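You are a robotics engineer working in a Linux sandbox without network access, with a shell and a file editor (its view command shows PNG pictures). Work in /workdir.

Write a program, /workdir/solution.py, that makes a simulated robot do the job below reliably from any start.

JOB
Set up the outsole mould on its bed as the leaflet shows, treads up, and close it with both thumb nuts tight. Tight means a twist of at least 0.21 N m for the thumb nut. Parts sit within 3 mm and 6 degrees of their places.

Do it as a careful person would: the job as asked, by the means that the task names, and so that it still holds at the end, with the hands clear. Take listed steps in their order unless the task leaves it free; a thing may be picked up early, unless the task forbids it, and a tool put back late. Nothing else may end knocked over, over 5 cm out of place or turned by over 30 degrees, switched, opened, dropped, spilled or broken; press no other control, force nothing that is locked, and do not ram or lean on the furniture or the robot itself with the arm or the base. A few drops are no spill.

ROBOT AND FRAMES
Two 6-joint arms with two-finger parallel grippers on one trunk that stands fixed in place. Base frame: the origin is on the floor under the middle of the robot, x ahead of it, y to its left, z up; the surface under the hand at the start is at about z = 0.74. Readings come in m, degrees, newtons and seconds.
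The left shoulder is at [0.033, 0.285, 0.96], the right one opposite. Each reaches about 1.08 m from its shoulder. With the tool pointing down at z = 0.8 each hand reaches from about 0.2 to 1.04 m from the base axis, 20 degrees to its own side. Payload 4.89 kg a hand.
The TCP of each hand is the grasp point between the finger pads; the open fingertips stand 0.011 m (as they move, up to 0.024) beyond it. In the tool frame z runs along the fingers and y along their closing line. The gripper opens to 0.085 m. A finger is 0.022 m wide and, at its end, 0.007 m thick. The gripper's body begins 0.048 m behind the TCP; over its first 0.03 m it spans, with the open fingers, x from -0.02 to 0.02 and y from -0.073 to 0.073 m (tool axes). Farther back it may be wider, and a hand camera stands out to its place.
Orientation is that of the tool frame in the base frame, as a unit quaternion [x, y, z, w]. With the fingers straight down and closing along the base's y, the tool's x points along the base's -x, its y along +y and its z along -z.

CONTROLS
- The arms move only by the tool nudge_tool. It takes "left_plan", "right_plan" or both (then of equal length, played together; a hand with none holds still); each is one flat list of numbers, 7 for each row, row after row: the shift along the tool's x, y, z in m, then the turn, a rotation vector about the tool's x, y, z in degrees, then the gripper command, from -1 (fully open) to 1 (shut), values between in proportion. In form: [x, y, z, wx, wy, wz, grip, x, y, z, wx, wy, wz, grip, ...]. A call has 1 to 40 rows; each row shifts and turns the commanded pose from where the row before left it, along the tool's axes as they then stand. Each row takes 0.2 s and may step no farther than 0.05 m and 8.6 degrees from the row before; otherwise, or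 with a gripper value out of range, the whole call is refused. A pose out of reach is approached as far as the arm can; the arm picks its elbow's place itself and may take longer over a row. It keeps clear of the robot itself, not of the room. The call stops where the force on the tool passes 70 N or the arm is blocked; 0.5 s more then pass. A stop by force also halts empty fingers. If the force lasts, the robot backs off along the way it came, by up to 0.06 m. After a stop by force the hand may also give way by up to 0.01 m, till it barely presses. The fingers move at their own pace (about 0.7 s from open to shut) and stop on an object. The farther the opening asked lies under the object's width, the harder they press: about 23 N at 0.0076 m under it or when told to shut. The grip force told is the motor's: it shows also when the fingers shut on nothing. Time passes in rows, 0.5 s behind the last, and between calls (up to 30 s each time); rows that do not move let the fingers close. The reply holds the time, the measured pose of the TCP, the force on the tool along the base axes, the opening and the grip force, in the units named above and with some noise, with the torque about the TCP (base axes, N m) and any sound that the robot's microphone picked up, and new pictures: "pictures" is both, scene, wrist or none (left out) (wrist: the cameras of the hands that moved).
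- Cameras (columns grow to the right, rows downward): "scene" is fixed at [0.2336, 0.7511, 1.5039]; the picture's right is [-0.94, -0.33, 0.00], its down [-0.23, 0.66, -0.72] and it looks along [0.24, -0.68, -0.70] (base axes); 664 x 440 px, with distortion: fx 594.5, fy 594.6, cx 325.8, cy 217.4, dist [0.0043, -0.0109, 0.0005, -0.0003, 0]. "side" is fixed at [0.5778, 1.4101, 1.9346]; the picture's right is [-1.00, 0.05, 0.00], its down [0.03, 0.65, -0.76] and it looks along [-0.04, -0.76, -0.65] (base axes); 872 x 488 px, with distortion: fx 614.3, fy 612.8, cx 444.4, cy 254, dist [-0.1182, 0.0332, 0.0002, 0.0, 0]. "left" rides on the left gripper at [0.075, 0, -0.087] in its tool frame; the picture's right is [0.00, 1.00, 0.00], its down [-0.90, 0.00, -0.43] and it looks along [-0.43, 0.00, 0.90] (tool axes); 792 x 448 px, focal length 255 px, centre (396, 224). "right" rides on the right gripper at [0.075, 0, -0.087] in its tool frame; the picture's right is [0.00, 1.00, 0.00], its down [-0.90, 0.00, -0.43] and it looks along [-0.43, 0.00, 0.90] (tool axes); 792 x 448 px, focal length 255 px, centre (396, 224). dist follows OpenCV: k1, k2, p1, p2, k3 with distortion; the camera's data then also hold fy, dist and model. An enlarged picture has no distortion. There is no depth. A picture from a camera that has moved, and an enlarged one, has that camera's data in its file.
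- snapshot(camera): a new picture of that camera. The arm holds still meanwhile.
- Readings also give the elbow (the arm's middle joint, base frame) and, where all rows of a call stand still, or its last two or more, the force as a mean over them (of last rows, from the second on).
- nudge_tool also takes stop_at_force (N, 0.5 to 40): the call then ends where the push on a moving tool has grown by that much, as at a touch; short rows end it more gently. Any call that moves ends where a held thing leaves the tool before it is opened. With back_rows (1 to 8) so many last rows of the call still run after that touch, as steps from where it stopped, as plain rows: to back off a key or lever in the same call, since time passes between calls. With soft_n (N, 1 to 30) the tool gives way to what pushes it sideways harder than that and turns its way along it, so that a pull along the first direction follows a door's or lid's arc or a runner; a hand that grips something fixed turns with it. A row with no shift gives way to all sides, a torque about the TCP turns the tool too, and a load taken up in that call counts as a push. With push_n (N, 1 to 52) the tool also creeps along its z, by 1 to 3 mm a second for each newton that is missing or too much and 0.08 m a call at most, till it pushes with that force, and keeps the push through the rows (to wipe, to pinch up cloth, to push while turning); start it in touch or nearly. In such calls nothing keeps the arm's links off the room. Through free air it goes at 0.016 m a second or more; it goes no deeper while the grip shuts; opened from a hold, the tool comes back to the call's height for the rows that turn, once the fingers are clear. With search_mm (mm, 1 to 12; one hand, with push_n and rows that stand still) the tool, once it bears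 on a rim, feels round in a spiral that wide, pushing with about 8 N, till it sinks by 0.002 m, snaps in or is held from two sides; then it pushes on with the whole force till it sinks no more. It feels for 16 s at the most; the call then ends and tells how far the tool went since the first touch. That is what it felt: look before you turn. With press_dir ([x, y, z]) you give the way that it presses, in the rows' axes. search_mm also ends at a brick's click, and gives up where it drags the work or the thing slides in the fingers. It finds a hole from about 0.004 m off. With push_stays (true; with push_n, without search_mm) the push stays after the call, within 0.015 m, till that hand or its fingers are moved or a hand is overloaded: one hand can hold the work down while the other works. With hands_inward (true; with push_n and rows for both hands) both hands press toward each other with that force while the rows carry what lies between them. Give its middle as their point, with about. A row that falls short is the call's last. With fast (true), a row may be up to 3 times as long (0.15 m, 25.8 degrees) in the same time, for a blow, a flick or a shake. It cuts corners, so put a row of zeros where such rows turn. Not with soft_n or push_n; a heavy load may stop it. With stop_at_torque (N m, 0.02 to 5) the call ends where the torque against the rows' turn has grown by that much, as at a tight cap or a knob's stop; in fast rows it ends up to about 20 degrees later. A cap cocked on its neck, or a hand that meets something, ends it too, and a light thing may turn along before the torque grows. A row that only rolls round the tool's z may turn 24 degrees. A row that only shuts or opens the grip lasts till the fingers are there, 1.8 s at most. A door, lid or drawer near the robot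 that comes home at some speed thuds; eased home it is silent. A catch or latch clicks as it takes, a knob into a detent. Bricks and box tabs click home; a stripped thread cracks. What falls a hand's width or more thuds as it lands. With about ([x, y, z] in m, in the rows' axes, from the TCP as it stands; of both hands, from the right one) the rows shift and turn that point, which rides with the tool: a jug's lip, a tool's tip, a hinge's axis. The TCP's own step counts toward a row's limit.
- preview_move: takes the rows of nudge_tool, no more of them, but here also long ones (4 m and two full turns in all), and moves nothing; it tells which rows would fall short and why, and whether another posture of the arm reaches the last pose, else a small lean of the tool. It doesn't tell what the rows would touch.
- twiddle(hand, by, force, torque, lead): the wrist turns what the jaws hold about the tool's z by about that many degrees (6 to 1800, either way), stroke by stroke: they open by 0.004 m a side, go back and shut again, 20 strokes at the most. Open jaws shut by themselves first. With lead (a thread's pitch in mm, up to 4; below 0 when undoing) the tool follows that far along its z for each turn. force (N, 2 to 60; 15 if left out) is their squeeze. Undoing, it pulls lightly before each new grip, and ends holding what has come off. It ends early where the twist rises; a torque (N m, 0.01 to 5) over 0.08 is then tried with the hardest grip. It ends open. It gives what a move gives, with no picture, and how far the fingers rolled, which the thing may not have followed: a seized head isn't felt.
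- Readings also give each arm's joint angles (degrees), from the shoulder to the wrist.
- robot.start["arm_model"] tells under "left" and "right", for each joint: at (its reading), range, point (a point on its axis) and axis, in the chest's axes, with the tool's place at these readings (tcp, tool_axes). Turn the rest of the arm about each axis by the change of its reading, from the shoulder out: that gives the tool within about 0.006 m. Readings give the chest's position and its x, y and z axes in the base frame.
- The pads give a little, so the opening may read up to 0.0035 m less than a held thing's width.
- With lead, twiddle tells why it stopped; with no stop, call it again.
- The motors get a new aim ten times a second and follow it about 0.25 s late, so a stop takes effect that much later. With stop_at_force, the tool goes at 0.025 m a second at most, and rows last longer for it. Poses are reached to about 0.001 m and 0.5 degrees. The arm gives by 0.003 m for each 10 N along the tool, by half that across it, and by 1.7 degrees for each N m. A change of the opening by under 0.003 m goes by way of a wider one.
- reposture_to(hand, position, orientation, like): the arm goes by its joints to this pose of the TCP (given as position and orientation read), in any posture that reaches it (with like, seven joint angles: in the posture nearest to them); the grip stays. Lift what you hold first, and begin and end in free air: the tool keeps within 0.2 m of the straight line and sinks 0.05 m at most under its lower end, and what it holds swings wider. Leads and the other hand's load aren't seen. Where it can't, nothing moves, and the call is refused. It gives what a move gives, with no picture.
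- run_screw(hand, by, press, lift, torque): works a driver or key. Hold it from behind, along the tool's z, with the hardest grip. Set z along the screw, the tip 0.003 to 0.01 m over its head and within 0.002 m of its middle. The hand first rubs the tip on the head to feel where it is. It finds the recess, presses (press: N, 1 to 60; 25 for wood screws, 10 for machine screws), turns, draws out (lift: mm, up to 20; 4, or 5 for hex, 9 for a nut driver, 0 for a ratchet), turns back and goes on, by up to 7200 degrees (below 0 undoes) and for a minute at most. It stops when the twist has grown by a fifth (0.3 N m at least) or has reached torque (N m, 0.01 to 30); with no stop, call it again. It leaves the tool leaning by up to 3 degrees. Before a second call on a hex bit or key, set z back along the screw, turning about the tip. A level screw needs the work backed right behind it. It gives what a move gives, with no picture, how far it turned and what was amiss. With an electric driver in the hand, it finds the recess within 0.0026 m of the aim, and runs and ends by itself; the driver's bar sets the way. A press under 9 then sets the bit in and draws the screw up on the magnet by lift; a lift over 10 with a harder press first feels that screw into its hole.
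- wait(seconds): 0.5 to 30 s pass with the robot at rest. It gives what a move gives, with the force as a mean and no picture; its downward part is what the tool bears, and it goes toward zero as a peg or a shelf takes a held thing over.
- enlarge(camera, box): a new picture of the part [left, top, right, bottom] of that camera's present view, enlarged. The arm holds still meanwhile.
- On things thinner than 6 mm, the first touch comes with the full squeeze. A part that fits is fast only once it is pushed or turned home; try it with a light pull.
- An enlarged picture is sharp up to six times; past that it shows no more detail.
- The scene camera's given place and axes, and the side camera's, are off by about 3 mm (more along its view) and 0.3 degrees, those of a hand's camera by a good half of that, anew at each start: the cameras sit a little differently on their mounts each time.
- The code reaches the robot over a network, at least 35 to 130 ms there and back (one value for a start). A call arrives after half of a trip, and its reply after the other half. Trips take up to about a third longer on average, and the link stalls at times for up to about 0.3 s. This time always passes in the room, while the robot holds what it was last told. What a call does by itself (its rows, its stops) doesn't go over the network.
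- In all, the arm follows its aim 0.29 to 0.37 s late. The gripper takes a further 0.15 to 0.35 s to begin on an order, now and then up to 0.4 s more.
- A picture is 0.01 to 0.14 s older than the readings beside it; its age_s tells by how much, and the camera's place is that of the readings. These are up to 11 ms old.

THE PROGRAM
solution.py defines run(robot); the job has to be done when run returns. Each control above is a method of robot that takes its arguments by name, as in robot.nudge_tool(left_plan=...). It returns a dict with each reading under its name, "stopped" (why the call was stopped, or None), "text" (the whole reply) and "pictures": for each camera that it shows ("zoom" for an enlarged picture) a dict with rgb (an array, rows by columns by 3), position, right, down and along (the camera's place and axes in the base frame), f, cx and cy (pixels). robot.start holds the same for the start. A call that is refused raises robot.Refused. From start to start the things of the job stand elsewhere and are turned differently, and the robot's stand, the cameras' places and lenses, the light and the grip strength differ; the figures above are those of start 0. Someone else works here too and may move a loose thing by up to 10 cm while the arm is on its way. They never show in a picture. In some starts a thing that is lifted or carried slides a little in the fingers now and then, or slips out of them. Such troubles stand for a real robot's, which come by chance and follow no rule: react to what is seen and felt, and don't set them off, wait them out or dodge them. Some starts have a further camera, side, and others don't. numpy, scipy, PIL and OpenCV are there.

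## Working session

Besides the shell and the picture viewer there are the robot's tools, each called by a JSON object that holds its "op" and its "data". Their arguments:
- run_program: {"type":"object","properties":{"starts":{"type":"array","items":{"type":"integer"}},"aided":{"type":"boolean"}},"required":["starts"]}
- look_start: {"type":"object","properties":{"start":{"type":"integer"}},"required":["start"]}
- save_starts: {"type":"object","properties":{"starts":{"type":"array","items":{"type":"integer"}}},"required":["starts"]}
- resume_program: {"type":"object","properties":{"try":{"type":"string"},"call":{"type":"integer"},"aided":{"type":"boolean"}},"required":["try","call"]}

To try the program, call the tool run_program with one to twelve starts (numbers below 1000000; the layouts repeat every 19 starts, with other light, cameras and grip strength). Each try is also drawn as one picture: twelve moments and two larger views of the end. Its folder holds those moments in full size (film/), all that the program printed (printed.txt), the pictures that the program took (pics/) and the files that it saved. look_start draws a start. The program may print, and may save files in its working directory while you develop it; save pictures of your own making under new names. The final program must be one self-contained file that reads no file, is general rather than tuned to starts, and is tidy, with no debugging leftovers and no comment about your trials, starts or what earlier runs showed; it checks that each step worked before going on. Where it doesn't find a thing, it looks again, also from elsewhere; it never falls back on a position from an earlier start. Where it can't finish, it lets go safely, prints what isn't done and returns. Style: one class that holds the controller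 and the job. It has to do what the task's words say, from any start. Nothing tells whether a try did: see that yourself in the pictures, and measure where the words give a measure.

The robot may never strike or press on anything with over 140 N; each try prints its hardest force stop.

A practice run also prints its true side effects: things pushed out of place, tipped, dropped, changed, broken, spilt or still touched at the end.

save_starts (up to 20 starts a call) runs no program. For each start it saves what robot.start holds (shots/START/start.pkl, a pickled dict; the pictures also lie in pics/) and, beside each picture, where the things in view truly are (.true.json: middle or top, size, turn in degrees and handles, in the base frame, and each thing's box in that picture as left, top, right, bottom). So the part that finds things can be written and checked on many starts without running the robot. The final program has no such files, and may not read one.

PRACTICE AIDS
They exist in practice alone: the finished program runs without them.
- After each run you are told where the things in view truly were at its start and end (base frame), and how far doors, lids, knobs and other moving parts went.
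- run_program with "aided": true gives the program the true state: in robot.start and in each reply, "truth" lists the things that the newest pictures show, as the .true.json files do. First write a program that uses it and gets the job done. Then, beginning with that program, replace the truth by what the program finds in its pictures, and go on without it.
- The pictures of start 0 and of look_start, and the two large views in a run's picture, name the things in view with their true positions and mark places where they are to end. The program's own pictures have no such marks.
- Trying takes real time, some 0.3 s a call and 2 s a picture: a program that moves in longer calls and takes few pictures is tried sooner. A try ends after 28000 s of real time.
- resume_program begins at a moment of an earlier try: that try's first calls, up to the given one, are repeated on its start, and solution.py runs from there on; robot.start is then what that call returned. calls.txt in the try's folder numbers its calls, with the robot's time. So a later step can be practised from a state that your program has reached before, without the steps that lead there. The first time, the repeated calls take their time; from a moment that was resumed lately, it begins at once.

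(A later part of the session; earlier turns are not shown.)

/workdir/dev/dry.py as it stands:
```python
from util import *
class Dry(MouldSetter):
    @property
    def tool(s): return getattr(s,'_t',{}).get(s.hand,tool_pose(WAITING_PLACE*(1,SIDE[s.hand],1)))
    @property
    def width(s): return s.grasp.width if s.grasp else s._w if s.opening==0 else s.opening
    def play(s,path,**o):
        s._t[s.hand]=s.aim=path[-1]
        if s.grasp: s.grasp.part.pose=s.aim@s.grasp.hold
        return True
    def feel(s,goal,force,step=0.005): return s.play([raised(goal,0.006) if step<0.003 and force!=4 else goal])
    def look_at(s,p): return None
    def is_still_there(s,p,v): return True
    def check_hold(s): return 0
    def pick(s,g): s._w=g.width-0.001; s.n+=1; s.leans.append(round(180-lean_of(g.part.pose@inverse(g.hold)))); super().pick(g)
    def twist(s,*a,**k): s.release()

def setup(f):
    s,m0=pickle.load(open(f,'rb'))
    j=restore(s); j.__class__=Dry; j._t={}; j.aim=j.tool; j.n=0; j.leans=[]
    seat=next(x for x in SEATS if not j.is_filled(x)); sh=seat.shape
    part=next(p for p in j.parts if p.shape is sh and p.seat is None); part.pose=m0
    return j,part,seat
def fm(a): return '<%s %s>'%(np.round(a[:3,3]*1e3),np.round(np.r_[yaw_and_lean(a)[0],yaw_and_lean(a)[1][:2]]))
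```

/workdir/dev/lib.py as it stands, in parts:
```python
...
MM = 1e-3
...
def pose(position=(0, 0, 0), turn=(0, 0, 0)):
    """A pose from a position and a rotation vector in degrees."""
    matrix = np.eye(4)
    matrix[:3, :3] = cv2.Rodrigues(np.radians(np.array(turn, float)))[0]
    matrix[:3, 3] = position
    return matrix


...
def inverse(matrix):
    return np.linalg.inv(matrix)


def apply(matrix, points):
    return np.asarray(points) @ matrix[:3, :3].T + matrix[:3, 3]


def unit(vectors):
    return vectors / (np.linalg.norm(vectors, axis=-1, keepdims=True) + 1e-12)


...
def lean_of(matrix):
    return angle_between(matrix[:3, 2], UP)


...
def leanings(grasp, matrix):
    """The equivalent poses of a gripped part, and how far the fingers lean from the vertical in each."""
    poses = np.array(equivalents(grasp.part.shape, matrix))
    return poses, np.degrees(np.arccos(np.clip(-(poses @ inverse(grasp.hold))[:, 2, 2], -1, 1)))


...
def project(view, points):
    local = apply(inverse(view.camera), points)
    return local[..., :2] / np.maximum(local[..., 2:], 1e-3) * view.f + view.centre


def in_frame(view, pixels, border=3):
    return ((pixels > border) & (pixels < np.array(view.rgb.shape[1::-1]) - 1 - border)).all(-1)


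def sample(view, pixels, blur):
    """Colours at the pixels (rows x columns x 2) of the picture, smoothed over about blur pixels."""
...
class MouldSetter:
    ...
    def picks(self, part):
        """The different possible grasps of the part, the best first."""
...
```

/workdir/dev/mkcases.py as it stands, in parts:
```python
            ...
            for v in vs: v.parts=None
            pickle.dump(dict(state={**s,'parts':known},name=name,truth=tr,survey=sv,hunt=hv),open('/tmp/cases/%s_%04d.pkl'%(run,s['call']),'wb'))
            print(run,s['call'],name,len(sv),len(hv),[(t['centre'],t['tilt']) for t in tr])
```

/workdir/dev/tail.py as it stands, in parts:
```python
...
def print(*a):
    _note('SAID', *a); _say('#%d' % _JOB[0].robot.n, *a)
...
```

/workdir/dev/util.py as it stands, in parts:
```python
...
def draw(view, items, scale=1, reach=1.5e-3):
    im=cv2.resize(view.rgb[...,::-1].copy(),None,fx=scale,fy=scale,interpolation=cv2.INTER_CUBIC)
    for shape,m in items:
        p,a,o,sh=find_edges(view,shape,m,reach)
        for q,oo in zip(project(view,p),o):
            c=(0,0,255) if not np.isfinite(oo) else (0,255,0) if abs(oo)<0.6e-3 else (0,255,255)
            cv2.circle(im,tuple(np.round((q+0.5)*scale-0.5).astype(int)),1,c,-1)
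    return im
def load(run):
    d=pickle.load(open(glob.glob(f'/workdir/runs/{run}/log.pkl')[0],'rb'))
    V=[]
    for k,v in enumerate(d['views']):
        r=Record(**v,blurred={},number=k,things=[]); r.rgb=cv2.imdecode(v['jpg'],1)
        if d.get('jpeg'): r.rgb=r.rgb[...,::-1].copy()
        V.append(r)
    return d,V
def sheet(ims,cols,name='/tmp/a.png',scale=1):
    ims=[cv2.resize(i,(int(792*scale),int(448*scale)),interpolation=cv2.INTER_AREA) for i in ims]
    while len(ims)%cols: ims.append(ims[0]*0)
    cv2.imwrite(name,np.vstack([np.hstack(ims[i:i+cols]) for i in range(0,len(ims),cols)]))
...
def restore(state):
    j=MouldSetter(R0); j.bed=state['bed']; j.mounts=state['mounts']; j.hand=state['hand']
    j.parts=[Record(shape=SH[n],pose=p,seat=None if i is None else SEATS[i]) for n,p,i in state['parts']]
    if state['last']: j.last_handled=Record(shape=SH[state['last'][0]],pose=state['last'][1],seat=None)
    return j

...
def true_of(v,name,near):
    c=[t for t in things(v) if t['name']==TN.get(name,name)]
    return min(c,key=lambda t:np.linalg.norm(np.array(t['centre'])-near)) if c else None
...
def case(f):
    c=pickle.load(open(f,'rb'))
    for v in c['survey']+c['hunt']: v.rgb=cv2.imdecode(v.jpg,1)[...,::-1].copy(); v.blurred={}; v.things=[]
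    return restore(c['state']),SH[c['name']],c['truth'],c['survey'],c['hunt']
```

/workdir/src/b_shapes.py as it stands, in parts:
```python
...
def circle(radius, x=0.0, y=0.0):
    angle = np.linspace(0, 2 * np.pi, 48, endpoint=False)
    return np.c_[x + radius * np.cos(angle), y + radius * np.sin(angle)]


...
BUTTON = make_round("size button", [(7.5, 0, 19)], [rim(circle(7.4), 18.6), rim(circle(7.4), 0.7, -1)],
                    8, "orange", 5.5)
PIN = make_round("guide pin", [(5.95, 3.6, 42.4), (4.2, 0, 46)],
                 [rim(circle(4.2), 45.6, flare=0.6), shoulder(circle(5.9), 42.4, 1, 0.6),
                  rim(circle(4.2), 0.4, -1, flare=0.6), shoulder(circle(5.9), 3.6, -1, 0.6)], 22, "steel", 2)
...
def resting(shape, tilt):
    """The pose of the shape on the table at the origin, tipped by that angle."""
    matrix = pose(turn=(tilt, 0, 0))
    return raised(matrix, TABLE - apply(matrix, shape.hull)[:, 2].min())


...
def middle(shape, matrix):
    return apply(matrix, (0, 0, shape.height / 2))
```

```bash
cd /workdir/dev; python3 t28.py 016_start1{03,10,14} | cut -c1-900; cd ../runs; for s in 103 108 109 110 111 112 113 114; do echo == $s; grep -E "DROP|SAID" 016_start$s/log.txt | cut -c1-150 | uniq | head -14; done
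```

```text
016_start103
   r1050/7:328 r870/6:150 r422/8:265! r720/6:2 r691/6:2 r720/7:1 r691/6:1 r8/2:0! r512/7:2 l489/5:0! l720/6:1 l488/5:1! l478/7:0 l720/6:1 l280/5:0! l669/7:1! l701/6:0 r248/5:0! r512/7:1 r568/7:1 r512/7:1 r374/7:0! r568/7:1 r691/6:1 r201/5:0! l720/7:0 l701/6:1 l720/7:1 l428/6:0! l583/9:0! l701/6:0 l701/6:1 l377/8:0! r589/8:0 r194/5:0! r451/9:0! r375/8:0! r19/2:1! r374/7:1! r512/7:1 r199/4:0! l701/6:0 l701/6:0 l720/7:0 l701/6:0 l720/7:0 l701/6:1 l720/7:0 l701/6:0 r471/8:0! r194/5:0! r467/9:0! r435/10:0! r200/4:0! r291/7:0! r392/8:0 r375/8:0!
   l1050/7:321 r947/7:227 r720/6:222 r720/6:0 r720/6:0 r590/8:0 r720/6:0 r691/7:0 r720/6:0 l48/2:0! l571/7:0 l298/4:0! l571/7:0 l200/5:0! l512/7:0 l720/7:0 l571/7:0 r590/8:0 r567/6:0 r720/6:1 r720/6:0 r364/7:0! r720/6:0 r516/8:0 r567/6:0 l598/8:0! l410/8:0 l590/7:0 l691/7:0 l720/6:0 l200/5:0! l590/9:0 l589/9:0 r720/6:0 r720/6:0 r417/5:0! r720/6:1 r720/6:0 r720/6:0 r720/6:0 r720/6:0 l691/7:0 l263/4:0! l691/7:0 l410/8:0 l720/6:0 l443/5:0! l263/4:0! l411/8:0 r417/5:0! r720/6:0 r720/6:0 r720/6:0 r633/6:0 r720/6:0 r720/6:0 r720/6:0
016_start110
   r1050/7:329 r874/7:149 r274/4:268! r61/3:0!
   r1040/7:308 r870/6:154 r290/4:312! r241/8:0! r61/3:0!
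016_start114
   r1050/7:337 r856/6:131 r284/4:280! r19/2:2!
   r1050/7:335 r870/6:145 r273/4:295! r8/2:0!
== 103
   SAID Looking again: the guide pin does not go down into its place.
   SAID Looking again: the guide pin slipped out of the fingers.
   SAID Looking again: the lid slipped out of the fingers.
      DROP thumb nut <[ 576.9 -129.8  865.7] [13.9  0.  -0. ]>
   SAID Looking again: the thumb nut slipped out of the fingers.
   SAID Looking again: the thumb nuts do not get tight.
  SAID Stopping: the thumb nuts do not get tight.
  SAID Not done: the thumb nuts are not tight.
== 108
      DROP toe insert <[ 529.2 -475.5  847.6] [ 77.8 -17.2   0.4]>
   SAID Looking again: the toe insert slipped out of the fingers.
   SAID Looking again: there is no way to grip the toe insert.
  SAID Stopping: there is no way to grip the toe insert.
  SAID Not done: the toe insert is not in its place; the arch insert is not in its place; the size button is not in its place; the guide pin is not in
== 109
      DROP heel insert <[609.1 -12.7 853.4] [-91.6   0.3  -0.3]>
   SAID Looking again: the heel insert slipped out of the fingers.
   SAID Looking again: the arch insert slipped out of the fingers.
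   SAID Looking again: the arch insert was not found.
  SAID Stopping: the arch insert was not found.
  SAID Not done: the arch insert is not in its place; the size button is not in its place; the guide pin is not in its place; the guide pin is not in 
== 110
   SAID Looking again: the size button is not between the fingers.
      DROP size button <[673.9 -29.8 857.8] [8.7 0.1 0.1]>
   SAID Looking again: the size button slipped out of the fingers.
  SAID The mould is set up and closed.
== 111
      DROP heel insert <[ 779.2 -419.6  850.4] [-25.7  -0.1  -0.1]>
   SAID Looking again: the heel insert slipped out of the fingers.
   SAID Looking again: the heel insert was not found.
  SAID Stopping: the heel insert was not found.
  SAID Not done: the heel insert is not in its place; the toe insert is not in its place; the arch insert is not in its place; the size button is not 
== 112
   SAID Looking again: the heel insert is not between the fingers.
      DROP arch insert <[ 331.3 -274.9  852. ] [-61.8  -0.   -0.3]>
   SAID Looking again: the arch insert slipped out of the fingers.
   SAID Looking again: the arch insert is not between the fingers.
      DROP size button <[568.6 -50.6 858. ] [29.7  0.3 -0.1]>
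   SAID Looking again: the size button slipped out of the fingers.
   SAID Looking again: there is no way to grip the size button.
  SAID Stopping: there is no way to grip the size button.
  SAID Not done: the size button is not in its place; the guide pin is not in its place; the guide pin is not in its place; the guide pin is not in it
== 113
   SAID Looking again: the heel insert slipped out of the fingers.
      DROP guide pin <[ 599.3 -161.8  873.5] [45.  -0.  -0.3]>
   SAID Looking again: the guide pin slipped out of the fingers.
      DROP yellow side ring <[570.4 -33.5 860.3] [-87.7  -0.1  -0.8]>
   SAID Looking again: the yellow side ring slipped out of the fingers.
      DROP sprue bush <[617.4  -2.1 869.1] [-30.9  -0.3   0.1]>
   SAID Looking again: the sprue bush slipped out of the fingers.
      DROP thumb nut <[624.4  69.3 867.2] [29.7  0.4 -0.1]>
   SAID Looking again: the thumb nut slipped out of the fingers.
   SAID Looking again: there is no way to grip the thumb nut.
  SAID Stopping: there is no way to grip the thumb nut.
  SAID Not done: the thumb nut is not in its place; the thumb nut is not in its place; the thumb nuts are not tight.
== 114
      DROP toe insert <[ 505.4 -184.   850.6] [25.7 -0.1 -0.2]>
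   SAID Looking again: the toe insert slipped out of the fingers.
      DROP arch insert <[568.7  16.1 850.9] [90.  -0.2  0.1]>
   SAID Looking again: the arch insert slipped out of the fingers.
      DROP size button <[689.3 -77.2 859.8] [-29.8   0.1   0.1]>
   SAID Looking again: the size button slipped out of the fingers.
      DROP sprue bush <[549.3  30.2 870.5] [-31.9   0.2  -0.1]>
   SAID Looking again: the sprue bush slipped out of the fingers.
  SAID The mould is set up and closed.
```

```bash
cd /workdir/dev; mv /tmp/cases /tmp/cases13; python3 mkcases.py 016_start1{03,08,09,10,11,12,13,14} 014_start10{1,3,7} 2>&1 | cut -c1-200
```

```text
016_start103 200 guide pin 16 6 [([0.562, -0.247, 0.763], 0)]
016_start103 287 guide pin 16 6 [([0.461, -0.246, 0.763], 0)]
016_start103 398 lid 19 6 [([0.807, 0.359, 0.757], 0)]
016_start103 514 thumb nut 16 6 [([0.457, -0.206, 0.754], 90)]
016_start108 95 toe insert 16 6 [([0.554, -0.536, 0.748], 180)]
016_start109 77 heel insert 16 6 [([0.633, -0.045, 0.771], 7)]
016_start109 163 arch insert 16 6 [([0.569, -0.466, 0.748], 180)]
016_start109 210 arch insert 16 6 [([0.569, -0.466, 0.748], 180)]
016_start109 257 arch insert 16 6 [([0.569, -0.466, 0.748], 180)]
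016_start109 304 arch insert 16 6 [([0.569, -0.466, 0.748], 180)]
016_start109 351 arch insert 16 6 [([0.569, -0.466, 0.748], 180)]
016_start109 398 arch insert 16 6 [([0.569, -0.466, 0.748], 180)]
016_start110 138 size button 16 6 [([0.745, -0.05, 0.75], 0)]
016_start110 195 size button 16 6 [([0.68, -0.044, 0.75], 0)]
016_start111 76 heel insert 16 24 [([0.667, -0.369, 0.755], 162)]
016_start111 161 heel insert 16 12 [([0.667, -0.369, 0.755], 162)]
016_start111 220 heel insert 16 12 [([0.667, -0.369, 0.755], 162)]
016_start111 279 heel insert 16 9 [([0.667, -0.369, 0.755], 162)]
016_start111 332 heel insert 16 12 [([0.667, -0.369, 0.755], 162)]
016_start111 391 heel insert 16 12 [([0.667, -0.369, 0.755], 162)]
016_start112 80 heel insert 16 6 [([0.5, -0.308, 0.748], 0)]
016_start112 176 arch insert 16 6 [([0.291, -0.273, 0.748], 0)]
016_start112 242 arch insert 16 6 [([0.289, -0.25, 0.748], 0)]
016_start112 317 size button 16 6 [([0.571, -0.047, 0.78], 64)]
016_start113 74 heel insert 16 4 [([0.76, -0.521, 0.748], 0)]
016_start113 138 heel insert 16 6 [([0.617, 0.001, 0.77], 7)]
016_start113 327 guide pin 16 21 [([0.588, -0.132, 0.771], 90)]
016_start113 451 yellow side ring 16 6 [([0.586, -0.042, 0.809], 2)]
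016_start113 548 sprue bush 16 6 [([0.617, -0.002, 0.801], 0)]
016_start113 621 thumb nut 16 9 [([0.667, 0.062, 0.779], 90)]
016_start114 95 toe insert 16 6 [([0.5, -0.184, 0.748], 0)]
016_start114 182 arch insert 16 6 [([0.566, 0.0, 0.77], 6)]
016_start114 255 size button 16 6 [([0.745, 0.005, 0.75], 0)]
016_start114 456 sprue bush 16 6 [([0.549, 0.03, 0.801], 0)]
014_start101 299 thumb nut 16 6 [([0.635, -0.334, 0.748], 0)]
014_start103 89 heel insert 16 3 [([0.431, -0.338, 0.748], 0)]
014_start107 140 size button 16 6 [([0.524, -0.359, 0.748], 90)]
014_start107 257 guide pin 16 6 [([0.812, -0.388, 0.746], 90)]
```

```bash
cd /workdir/dev; cat > t29.py <<'EOF'
from util import *
ims=[]
for f in ['016_start108_0095','016_start109_0163','016_start111_0076','016_start112_0317','016_start113_0621']:
    j,sh,tr,sv,hv=case('/tmp/cases/%s.pkl'%f)
    c=np.array(tr[0]['centre'])
    best=sorted(sv+hv,key=lambda v:-(in_frame(v,project(v,c[None]),60)[0]*v.f/np.linalg.norm(v.camera[:3,3]-c)))[:2]
    for v in best:
        p=project(v,c[None])[0]; r=int(0.05*v.f/np.linalg.norm(v.camera[:3,3]-c))
        M=np.array([[1,0,-p[0]+r*1.3],[0,1,-p[1]+r]])*(150/r)
        ims.append(cv2.warpAffine(v.rgb[...,::-1],M,(390,300),flags=cv2.INTER_CUBIC))
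ims+=[ims[0]*0]*2
cv2.imwrite('/tmp/a.png',np.vstack([np.hstack(ims[i:i+4]) for i in range(0,12,4)]))
EOF
python3 t29.py; grep -n -B22 "does not go down" ../runs/016_start103/log.txt | grep -v "joints allow" | cut -c1-260
```

```text
488-       #187 t=397 nudge r 14 {'stop_at_force': 4} -> <[616.2 -77.4 830.8] [-0.1 -0.4 -6.7]> w=11.7 g=27 F=[0.05, 0.08, -0.45] T=[0.02, 0.03, 0.0] 
490-       check_hold
491-        #188 view64
492-       HOLD guide pin [0.6  0.89] [0.97 0.01 8.56] [-0.   -0.02  0.  ]
493-       = check_hold 0.0086 
494-       #189 t=400 nudge r 9  -> <[616.2 -77.9 886.7] [-0.1 -0.4 -6.7]> w=11.7 g=27 F=[-0.39, 0.09, -0.53] T=[-0.01, 0.0, 0.01] 
496-       #190 t=402 nudge r 6  -> <[615.6 -78.  885.7] [14.4  1.6 -6.6]> w=11.7 g=27 F=[0.0, -0.06, -0.39] T=[0.01, -0.02, 0.02] 
498-       #191 t=405 nudge r 14 {'stop_at_force': 4} -> <[616.1 -79.  839.5] [14.4  1.6 -6.6]> w=11.7 g=27 F=[0.0, -0.22, -0.31] T=[0.01, -0.03, -0.03] 
500-       check_hold
501-        #192 view65
502-       HOLD guide pin [0.75 0.95] [-0.19  0.04  0.02] [-0.01 -0.14  0.  ]
503-       = check_hold 0.0002 
504-       #193 t=407 nudge r 6 {'stop_at_force': 4} -> <[616.  -78.3 830.8] [14.5  1.3 -6.4]> w=11.7 g=27 F=[-0.41, 0.21, -0.54] T=[-0.02, -0.01, -0.02] 
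506-       #194 t=409 nudge r 15 {'stop_at_force': 8} -> <[616.6 -78.3 828.6] [14.5  1.2 -6.6]> w=11.7 g=26 F=[0.1, 0.3, 0.7] T=[0.01, 0.03, 0.01] stopped in row 6 (right hand): the force on the tool changed by as much as was asked; the commanded pose now lies
508-       #195 t=426 nudge r 2 {'push_n': 10, 'search_mm': 4} -> <[619.3 -81.1 822.8] [15.   1.6 -6.7]> w=12.0 g=27 F=[-0.7, -0.27, 7.28] T=[0.11, -0.02, -0.01] 
510:   SAID Looking again: the guide pin does not go down into its place.
```

View /tmp/a.png

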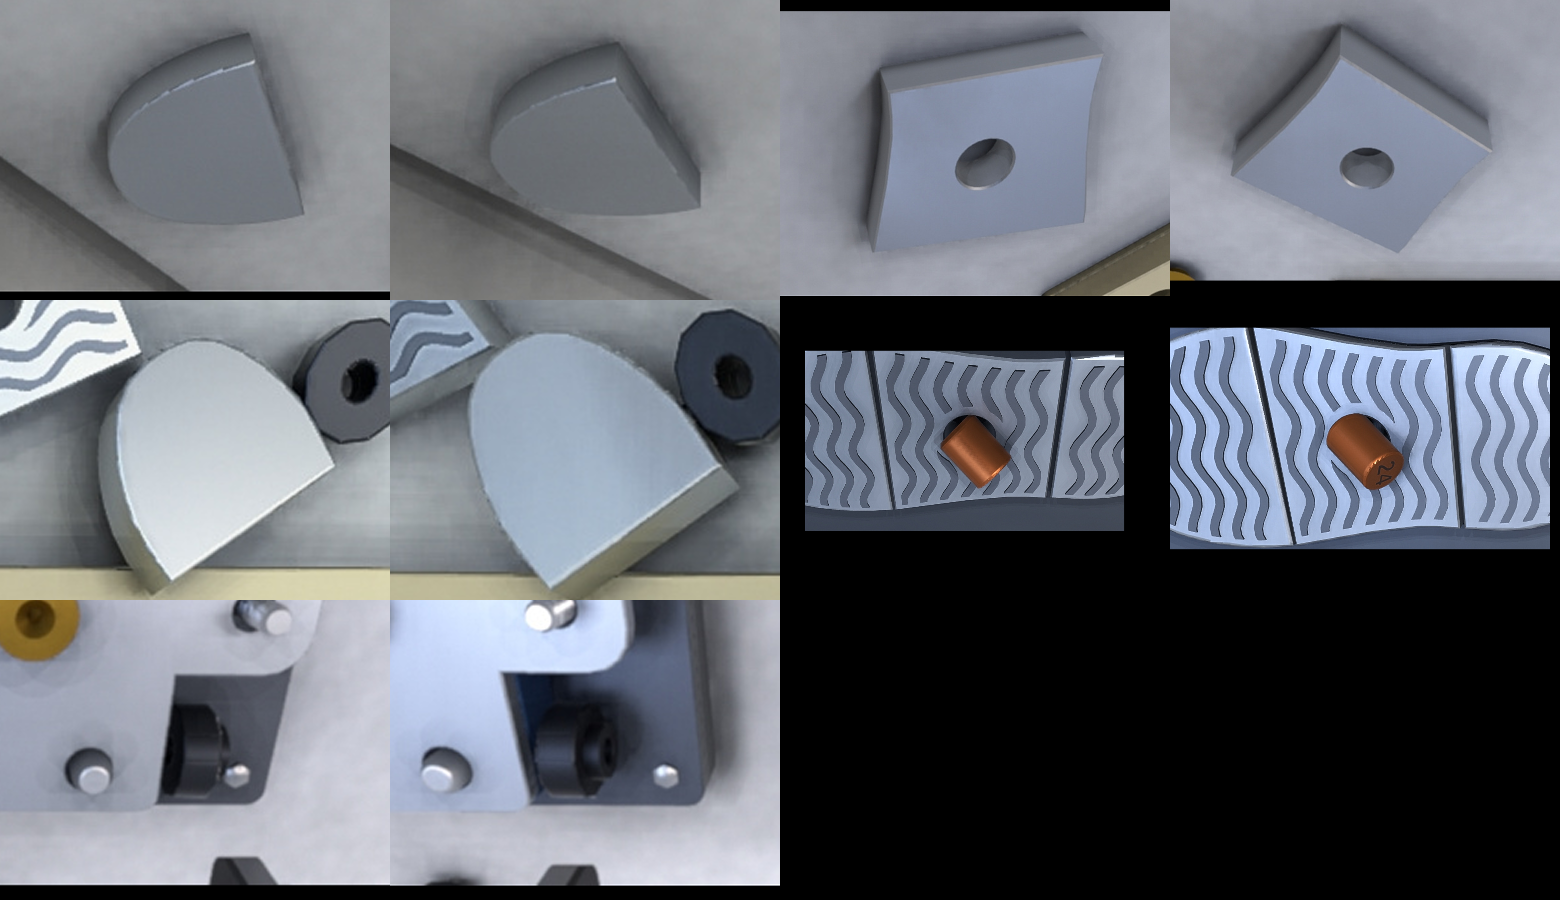

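```bash
cd /workdir/dev; sed -n 455,490p ../runs/016_start103/log.txt | grep -v "joints allow" | cut -c1-220; cat > t30.py <<'EOF'
from dry import *
d,V=load('016_start103')
for n in (62,63,64,65):
    v=V[n]; t=true_of(v,'guide pin',v.tool[:3,3]); print(n,v.by[:3],t['centre'],t['tilt'],t['yaw'],fm(v.tool))
sheet([draw(V[n],[(PIN,V[n].tool@V[n].held[1])] if V[n].held else []) for n in (62,63,64,65)],2,scale=0.7)
d=pickle.load(open('/workdir/runs/016_start112/log.pkl','rb'))
s=[s for s in d['states'] if s['step']=='fill'][-1]
j=restore(s); j.__class__=Dry; j._t={}; j.aim=j.tool; j.n=0; j.leans=[]
part=next(p for p in j.parts if p.shape is BUTTON); print(lean_of(part.pose),middle(BUTTON,part.pose))
P=j.picks(part); print(len(P))
for p in P[:12]: print(p.hand,round(p.cost,1),fm(part.pose@inverse(p.hold)),round(p.width*1e3),leanings(p,resting(BUTTON,0))[1].min().round(),leanings(p,resting(BUTTON,90))[1].min().round())
EOF
python3 t30.py
```

```text
      #176 t=376 nudge r 7  -> <[621.1 149.  885.5] [30.3  0.5 -0.1]> w=85.1 g=0 F=[0.05, 0.16, -0.11] T=[-0.02, -0.03, 0.02] 
      #177 view60
      #178 t=378 nudge r 7  -> <[681.3  46.1 885.3] [30.3  0.  -0. ]> w=85.1 g=0 F=[0.3, -0.42, 0.08] T=[-0.01, 0.02, -0.01] 
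      #179 view61
      sits guide pin<[616.6  78.1 753. ] [-0.2 -0.  14.9]> guide pin<[-78.  47.  13.] [0. 0. 0.]> [view60, view61]
      SITS guide pin 0.74 [0.87 0.5  0.18] [ 0.25 -1.55  0.  ]
      = sits True 
    = fill None (2.0s)
    fill guide pin<[78. 47. 13.] [0. 0. 0.]>
     fetch [guide pin<[444.5  22.7 740. ] [ 0. -0. -0.]>, guide pin<[ 561.2 -248.5  740. ] [0. 0. 0.]>, guide pin<[ 462.8 -244.3  740. ] [0. 0. 0.]>] guide pin<[78. 47. 13.] [0. 0. 0.]>
      direct_plan [guide pin<[444.5  22.7 740. ] [ 0. -0. -0.]>, guide pin<[ 561.2 -248.5  740. ] [0. 0. 0.]>, guide pin<[ 462.8 -244.3  740. ] [0. 0. 0.]>] guide pin<[78. 47. 13.] [0. 0. 0.]>
      = direct_plan {part=guide pin<[ 561.2 -248.5  740. ] [0. 0. 0.]> hand=right width=0.0119 hold=<[ 0.   0.  48.5] [-0.  0.  0.]> cost=0.6354} 
      pick {part=guide pin<[ 561.2 -248.5  740. ] [0. 0. 0.]> hand=right width=0.0119 hold=<[ 0.   0.  48.5] [-0.  0.  0.]> cost=0.6354}
       reach {part=guide pin<[ 561.2 -248.5  740. ] [0. 0. 0.]> hand=right width=0.0119 hold=<[ 0.   0.  48.5] [-0.  0.  0.]> cost=0.6354}
        #180 t=382 nudge r 13  -> <[ 561.  -247.6  846.7] [0.2 0.2 0.1]> w=27.6 g=0 F=[-0.25, 0.11, -0.16] T=[0.01, 0.03, 0.01] 
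        #181 view62
        #182 t=386 nudge r 16 {'stop_at_force': 4} -> <[ 561.  -248.6  787.9] [-0.3 -0.3  0.2]> w=27.6 g=0 F=[0.24, -0.15, 0.05] T=[-0.01, -0.01, -0.01] 
       SEEN guide pin 0.89 <[ 560.9 -248.4  740. ] [0. 0. 0.]>
       #183 t=388 nudge r 2  -> <[ 561.1 -248.6  787.9] [-0.3 -0.3  0.2]> w=12.1 g=27 F=[0.05, 0.05, 0.12] T=[-0.02, 0.03, 0.0] 
       #184 t=391 nudge r 11  -> <[ 560.5 -248.8  871.4] [-0.3 -0.3  0.2]> w=11.7 g=27 F=[0.16, -0.22, -0.62] T=[-0.03, 0.0, 0.0] 
       check_hold
        #185 view63
       HOLD guide pin [0.31 0.69] [ 5.43 -0.13  5.22] [ 0.02  6.93 -0.01]
       = check_hold 0.0079 
      put f 0.0120 8
       #186 t=394 nudge r 9  -> <[615.9 -77.4 877.9] [-0.1 -0.4 -6.7]> w=11.7 g=27 F=[0.12, 0.29, -0.56] T=[0.01, 0.03, 0.02] 
       #187 t=397 nudge r 14 {'stop_at_force': 4} -> <[616.2 -77.4 830.8] [-0.1 -0.4 -6.7]> w=11.7 g=27 F=[0.05, 0.08, -0.45] T=[0.02, 0.03, 0.0] 
       check_hold
62 ['look_at', 'reach', 'pick'] [0.561, -0.249, 0.763] 0 20.0 <[ 561. -248.  847.] [0. 0. 0.]>
63 ['look_at', 'check_hold', 'pick'] [0.561, -0.249, 0.83] 1 12.0 <[ 560. -249.  871.] [-0. -0.  0.]>
64 ['look_at', 'check_hold', 'put'] [0.621, -0.078, 0.79] 7 12.0 <[616. -77. 831.] [-0. -0. -7.]>
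65 ['look_at', 'check_hold', 'put'] [0.621, -0.078, 0.799] 8 27.0 <[616. -79. 840.] [14.  2. -6.]>
114.52277392948423 [ 0.57 -0.05  0.78]
0
```

View /tmp/a.png

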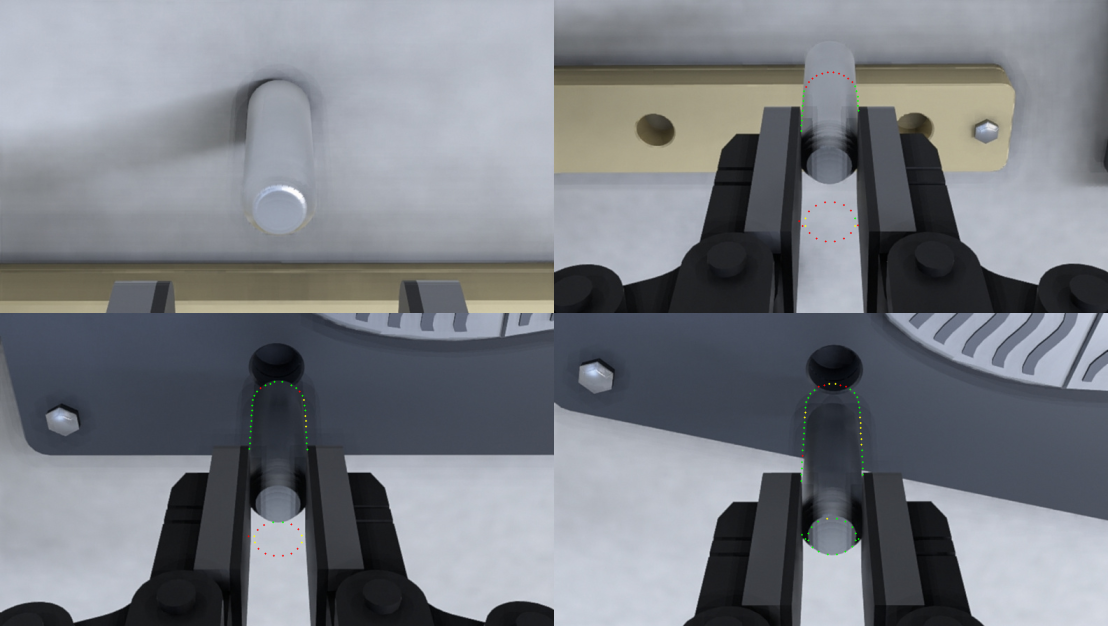

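```bash
cd /workdir/dev; cat > t31.py <<'EOF'
from util import *
ims=[]
def stats(v,m,z):
    face=apply(m,[(x*MM,y*MM,z) for r in (0.7,1.4,2.1,2.8,3.5,4.2,5) for x,y in circle(r)])
    facing=unit(v.camera[:3,3]-face.mean(0))@m[:3,2]*(1 if z else -1)
    if facing<0.15 or not in_frame(v,project(v,face)).all(): return
    s=sample(v,project(v,face)[None],0.8)[0,:,0]; p=np.percentile(s,(3,10,50,80))
    res=np.linalg.norm(v.camera[:3,3]-face.mean(0))/v.f*1e3
    g=np.array([[(x,y,z/MM) for x in np.linspace(-8,8,80)] for y in np.linspace(-8,8,80)])*MM
    im=sample(v,project(v,apply(m,g)),0.8)[...,::-1].astype(np.uint8); im=cv2.resize(im,(130,130))
    im=cv2.copyMakeBorder(im,0,30,0,0,0)
    cv2.putText(im,'f%.2f r%.2f %s'%(facing,res,'T' if z else 'B'),(2,142),0,0.38,(255,255,255)); cv2.putText(im,'%.2f %.2f %.2f'%(p[0]/p[3],p[1]/p[3],p[0]/p[2]),(2,156),0,0.38,(255,255,255))
    ims.append(im)
for run,call in (('014_start107',140),('016_start112',317),('016_start110',138),('016_start114',255)):
    d=pickle.load(open(f'/workdir/runs/{run}/log.pkl','rb'))
    s=[s for s in d['states'] if s['call']>call][0]; m=[p for n,p,i in s['parts'] if n=='size button'][0]
    j,sh,tr,sv,hv=case('/tmp/cases/%s_%04d.pkl'%(run,call))
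    for v in hv+sv[::2]:
        for z in (0,BUTTON.height): stats(v,m,z)
while len(ims)%12: ims.append(ims[0]*0)
cv2.imwrite('/tmp/a.png',np.vstack([np.hstack(ims[i:i+12]) for i in range(0,len(ims),12)]))
EOF
python3 t31.py
```

```text
(no output)
```

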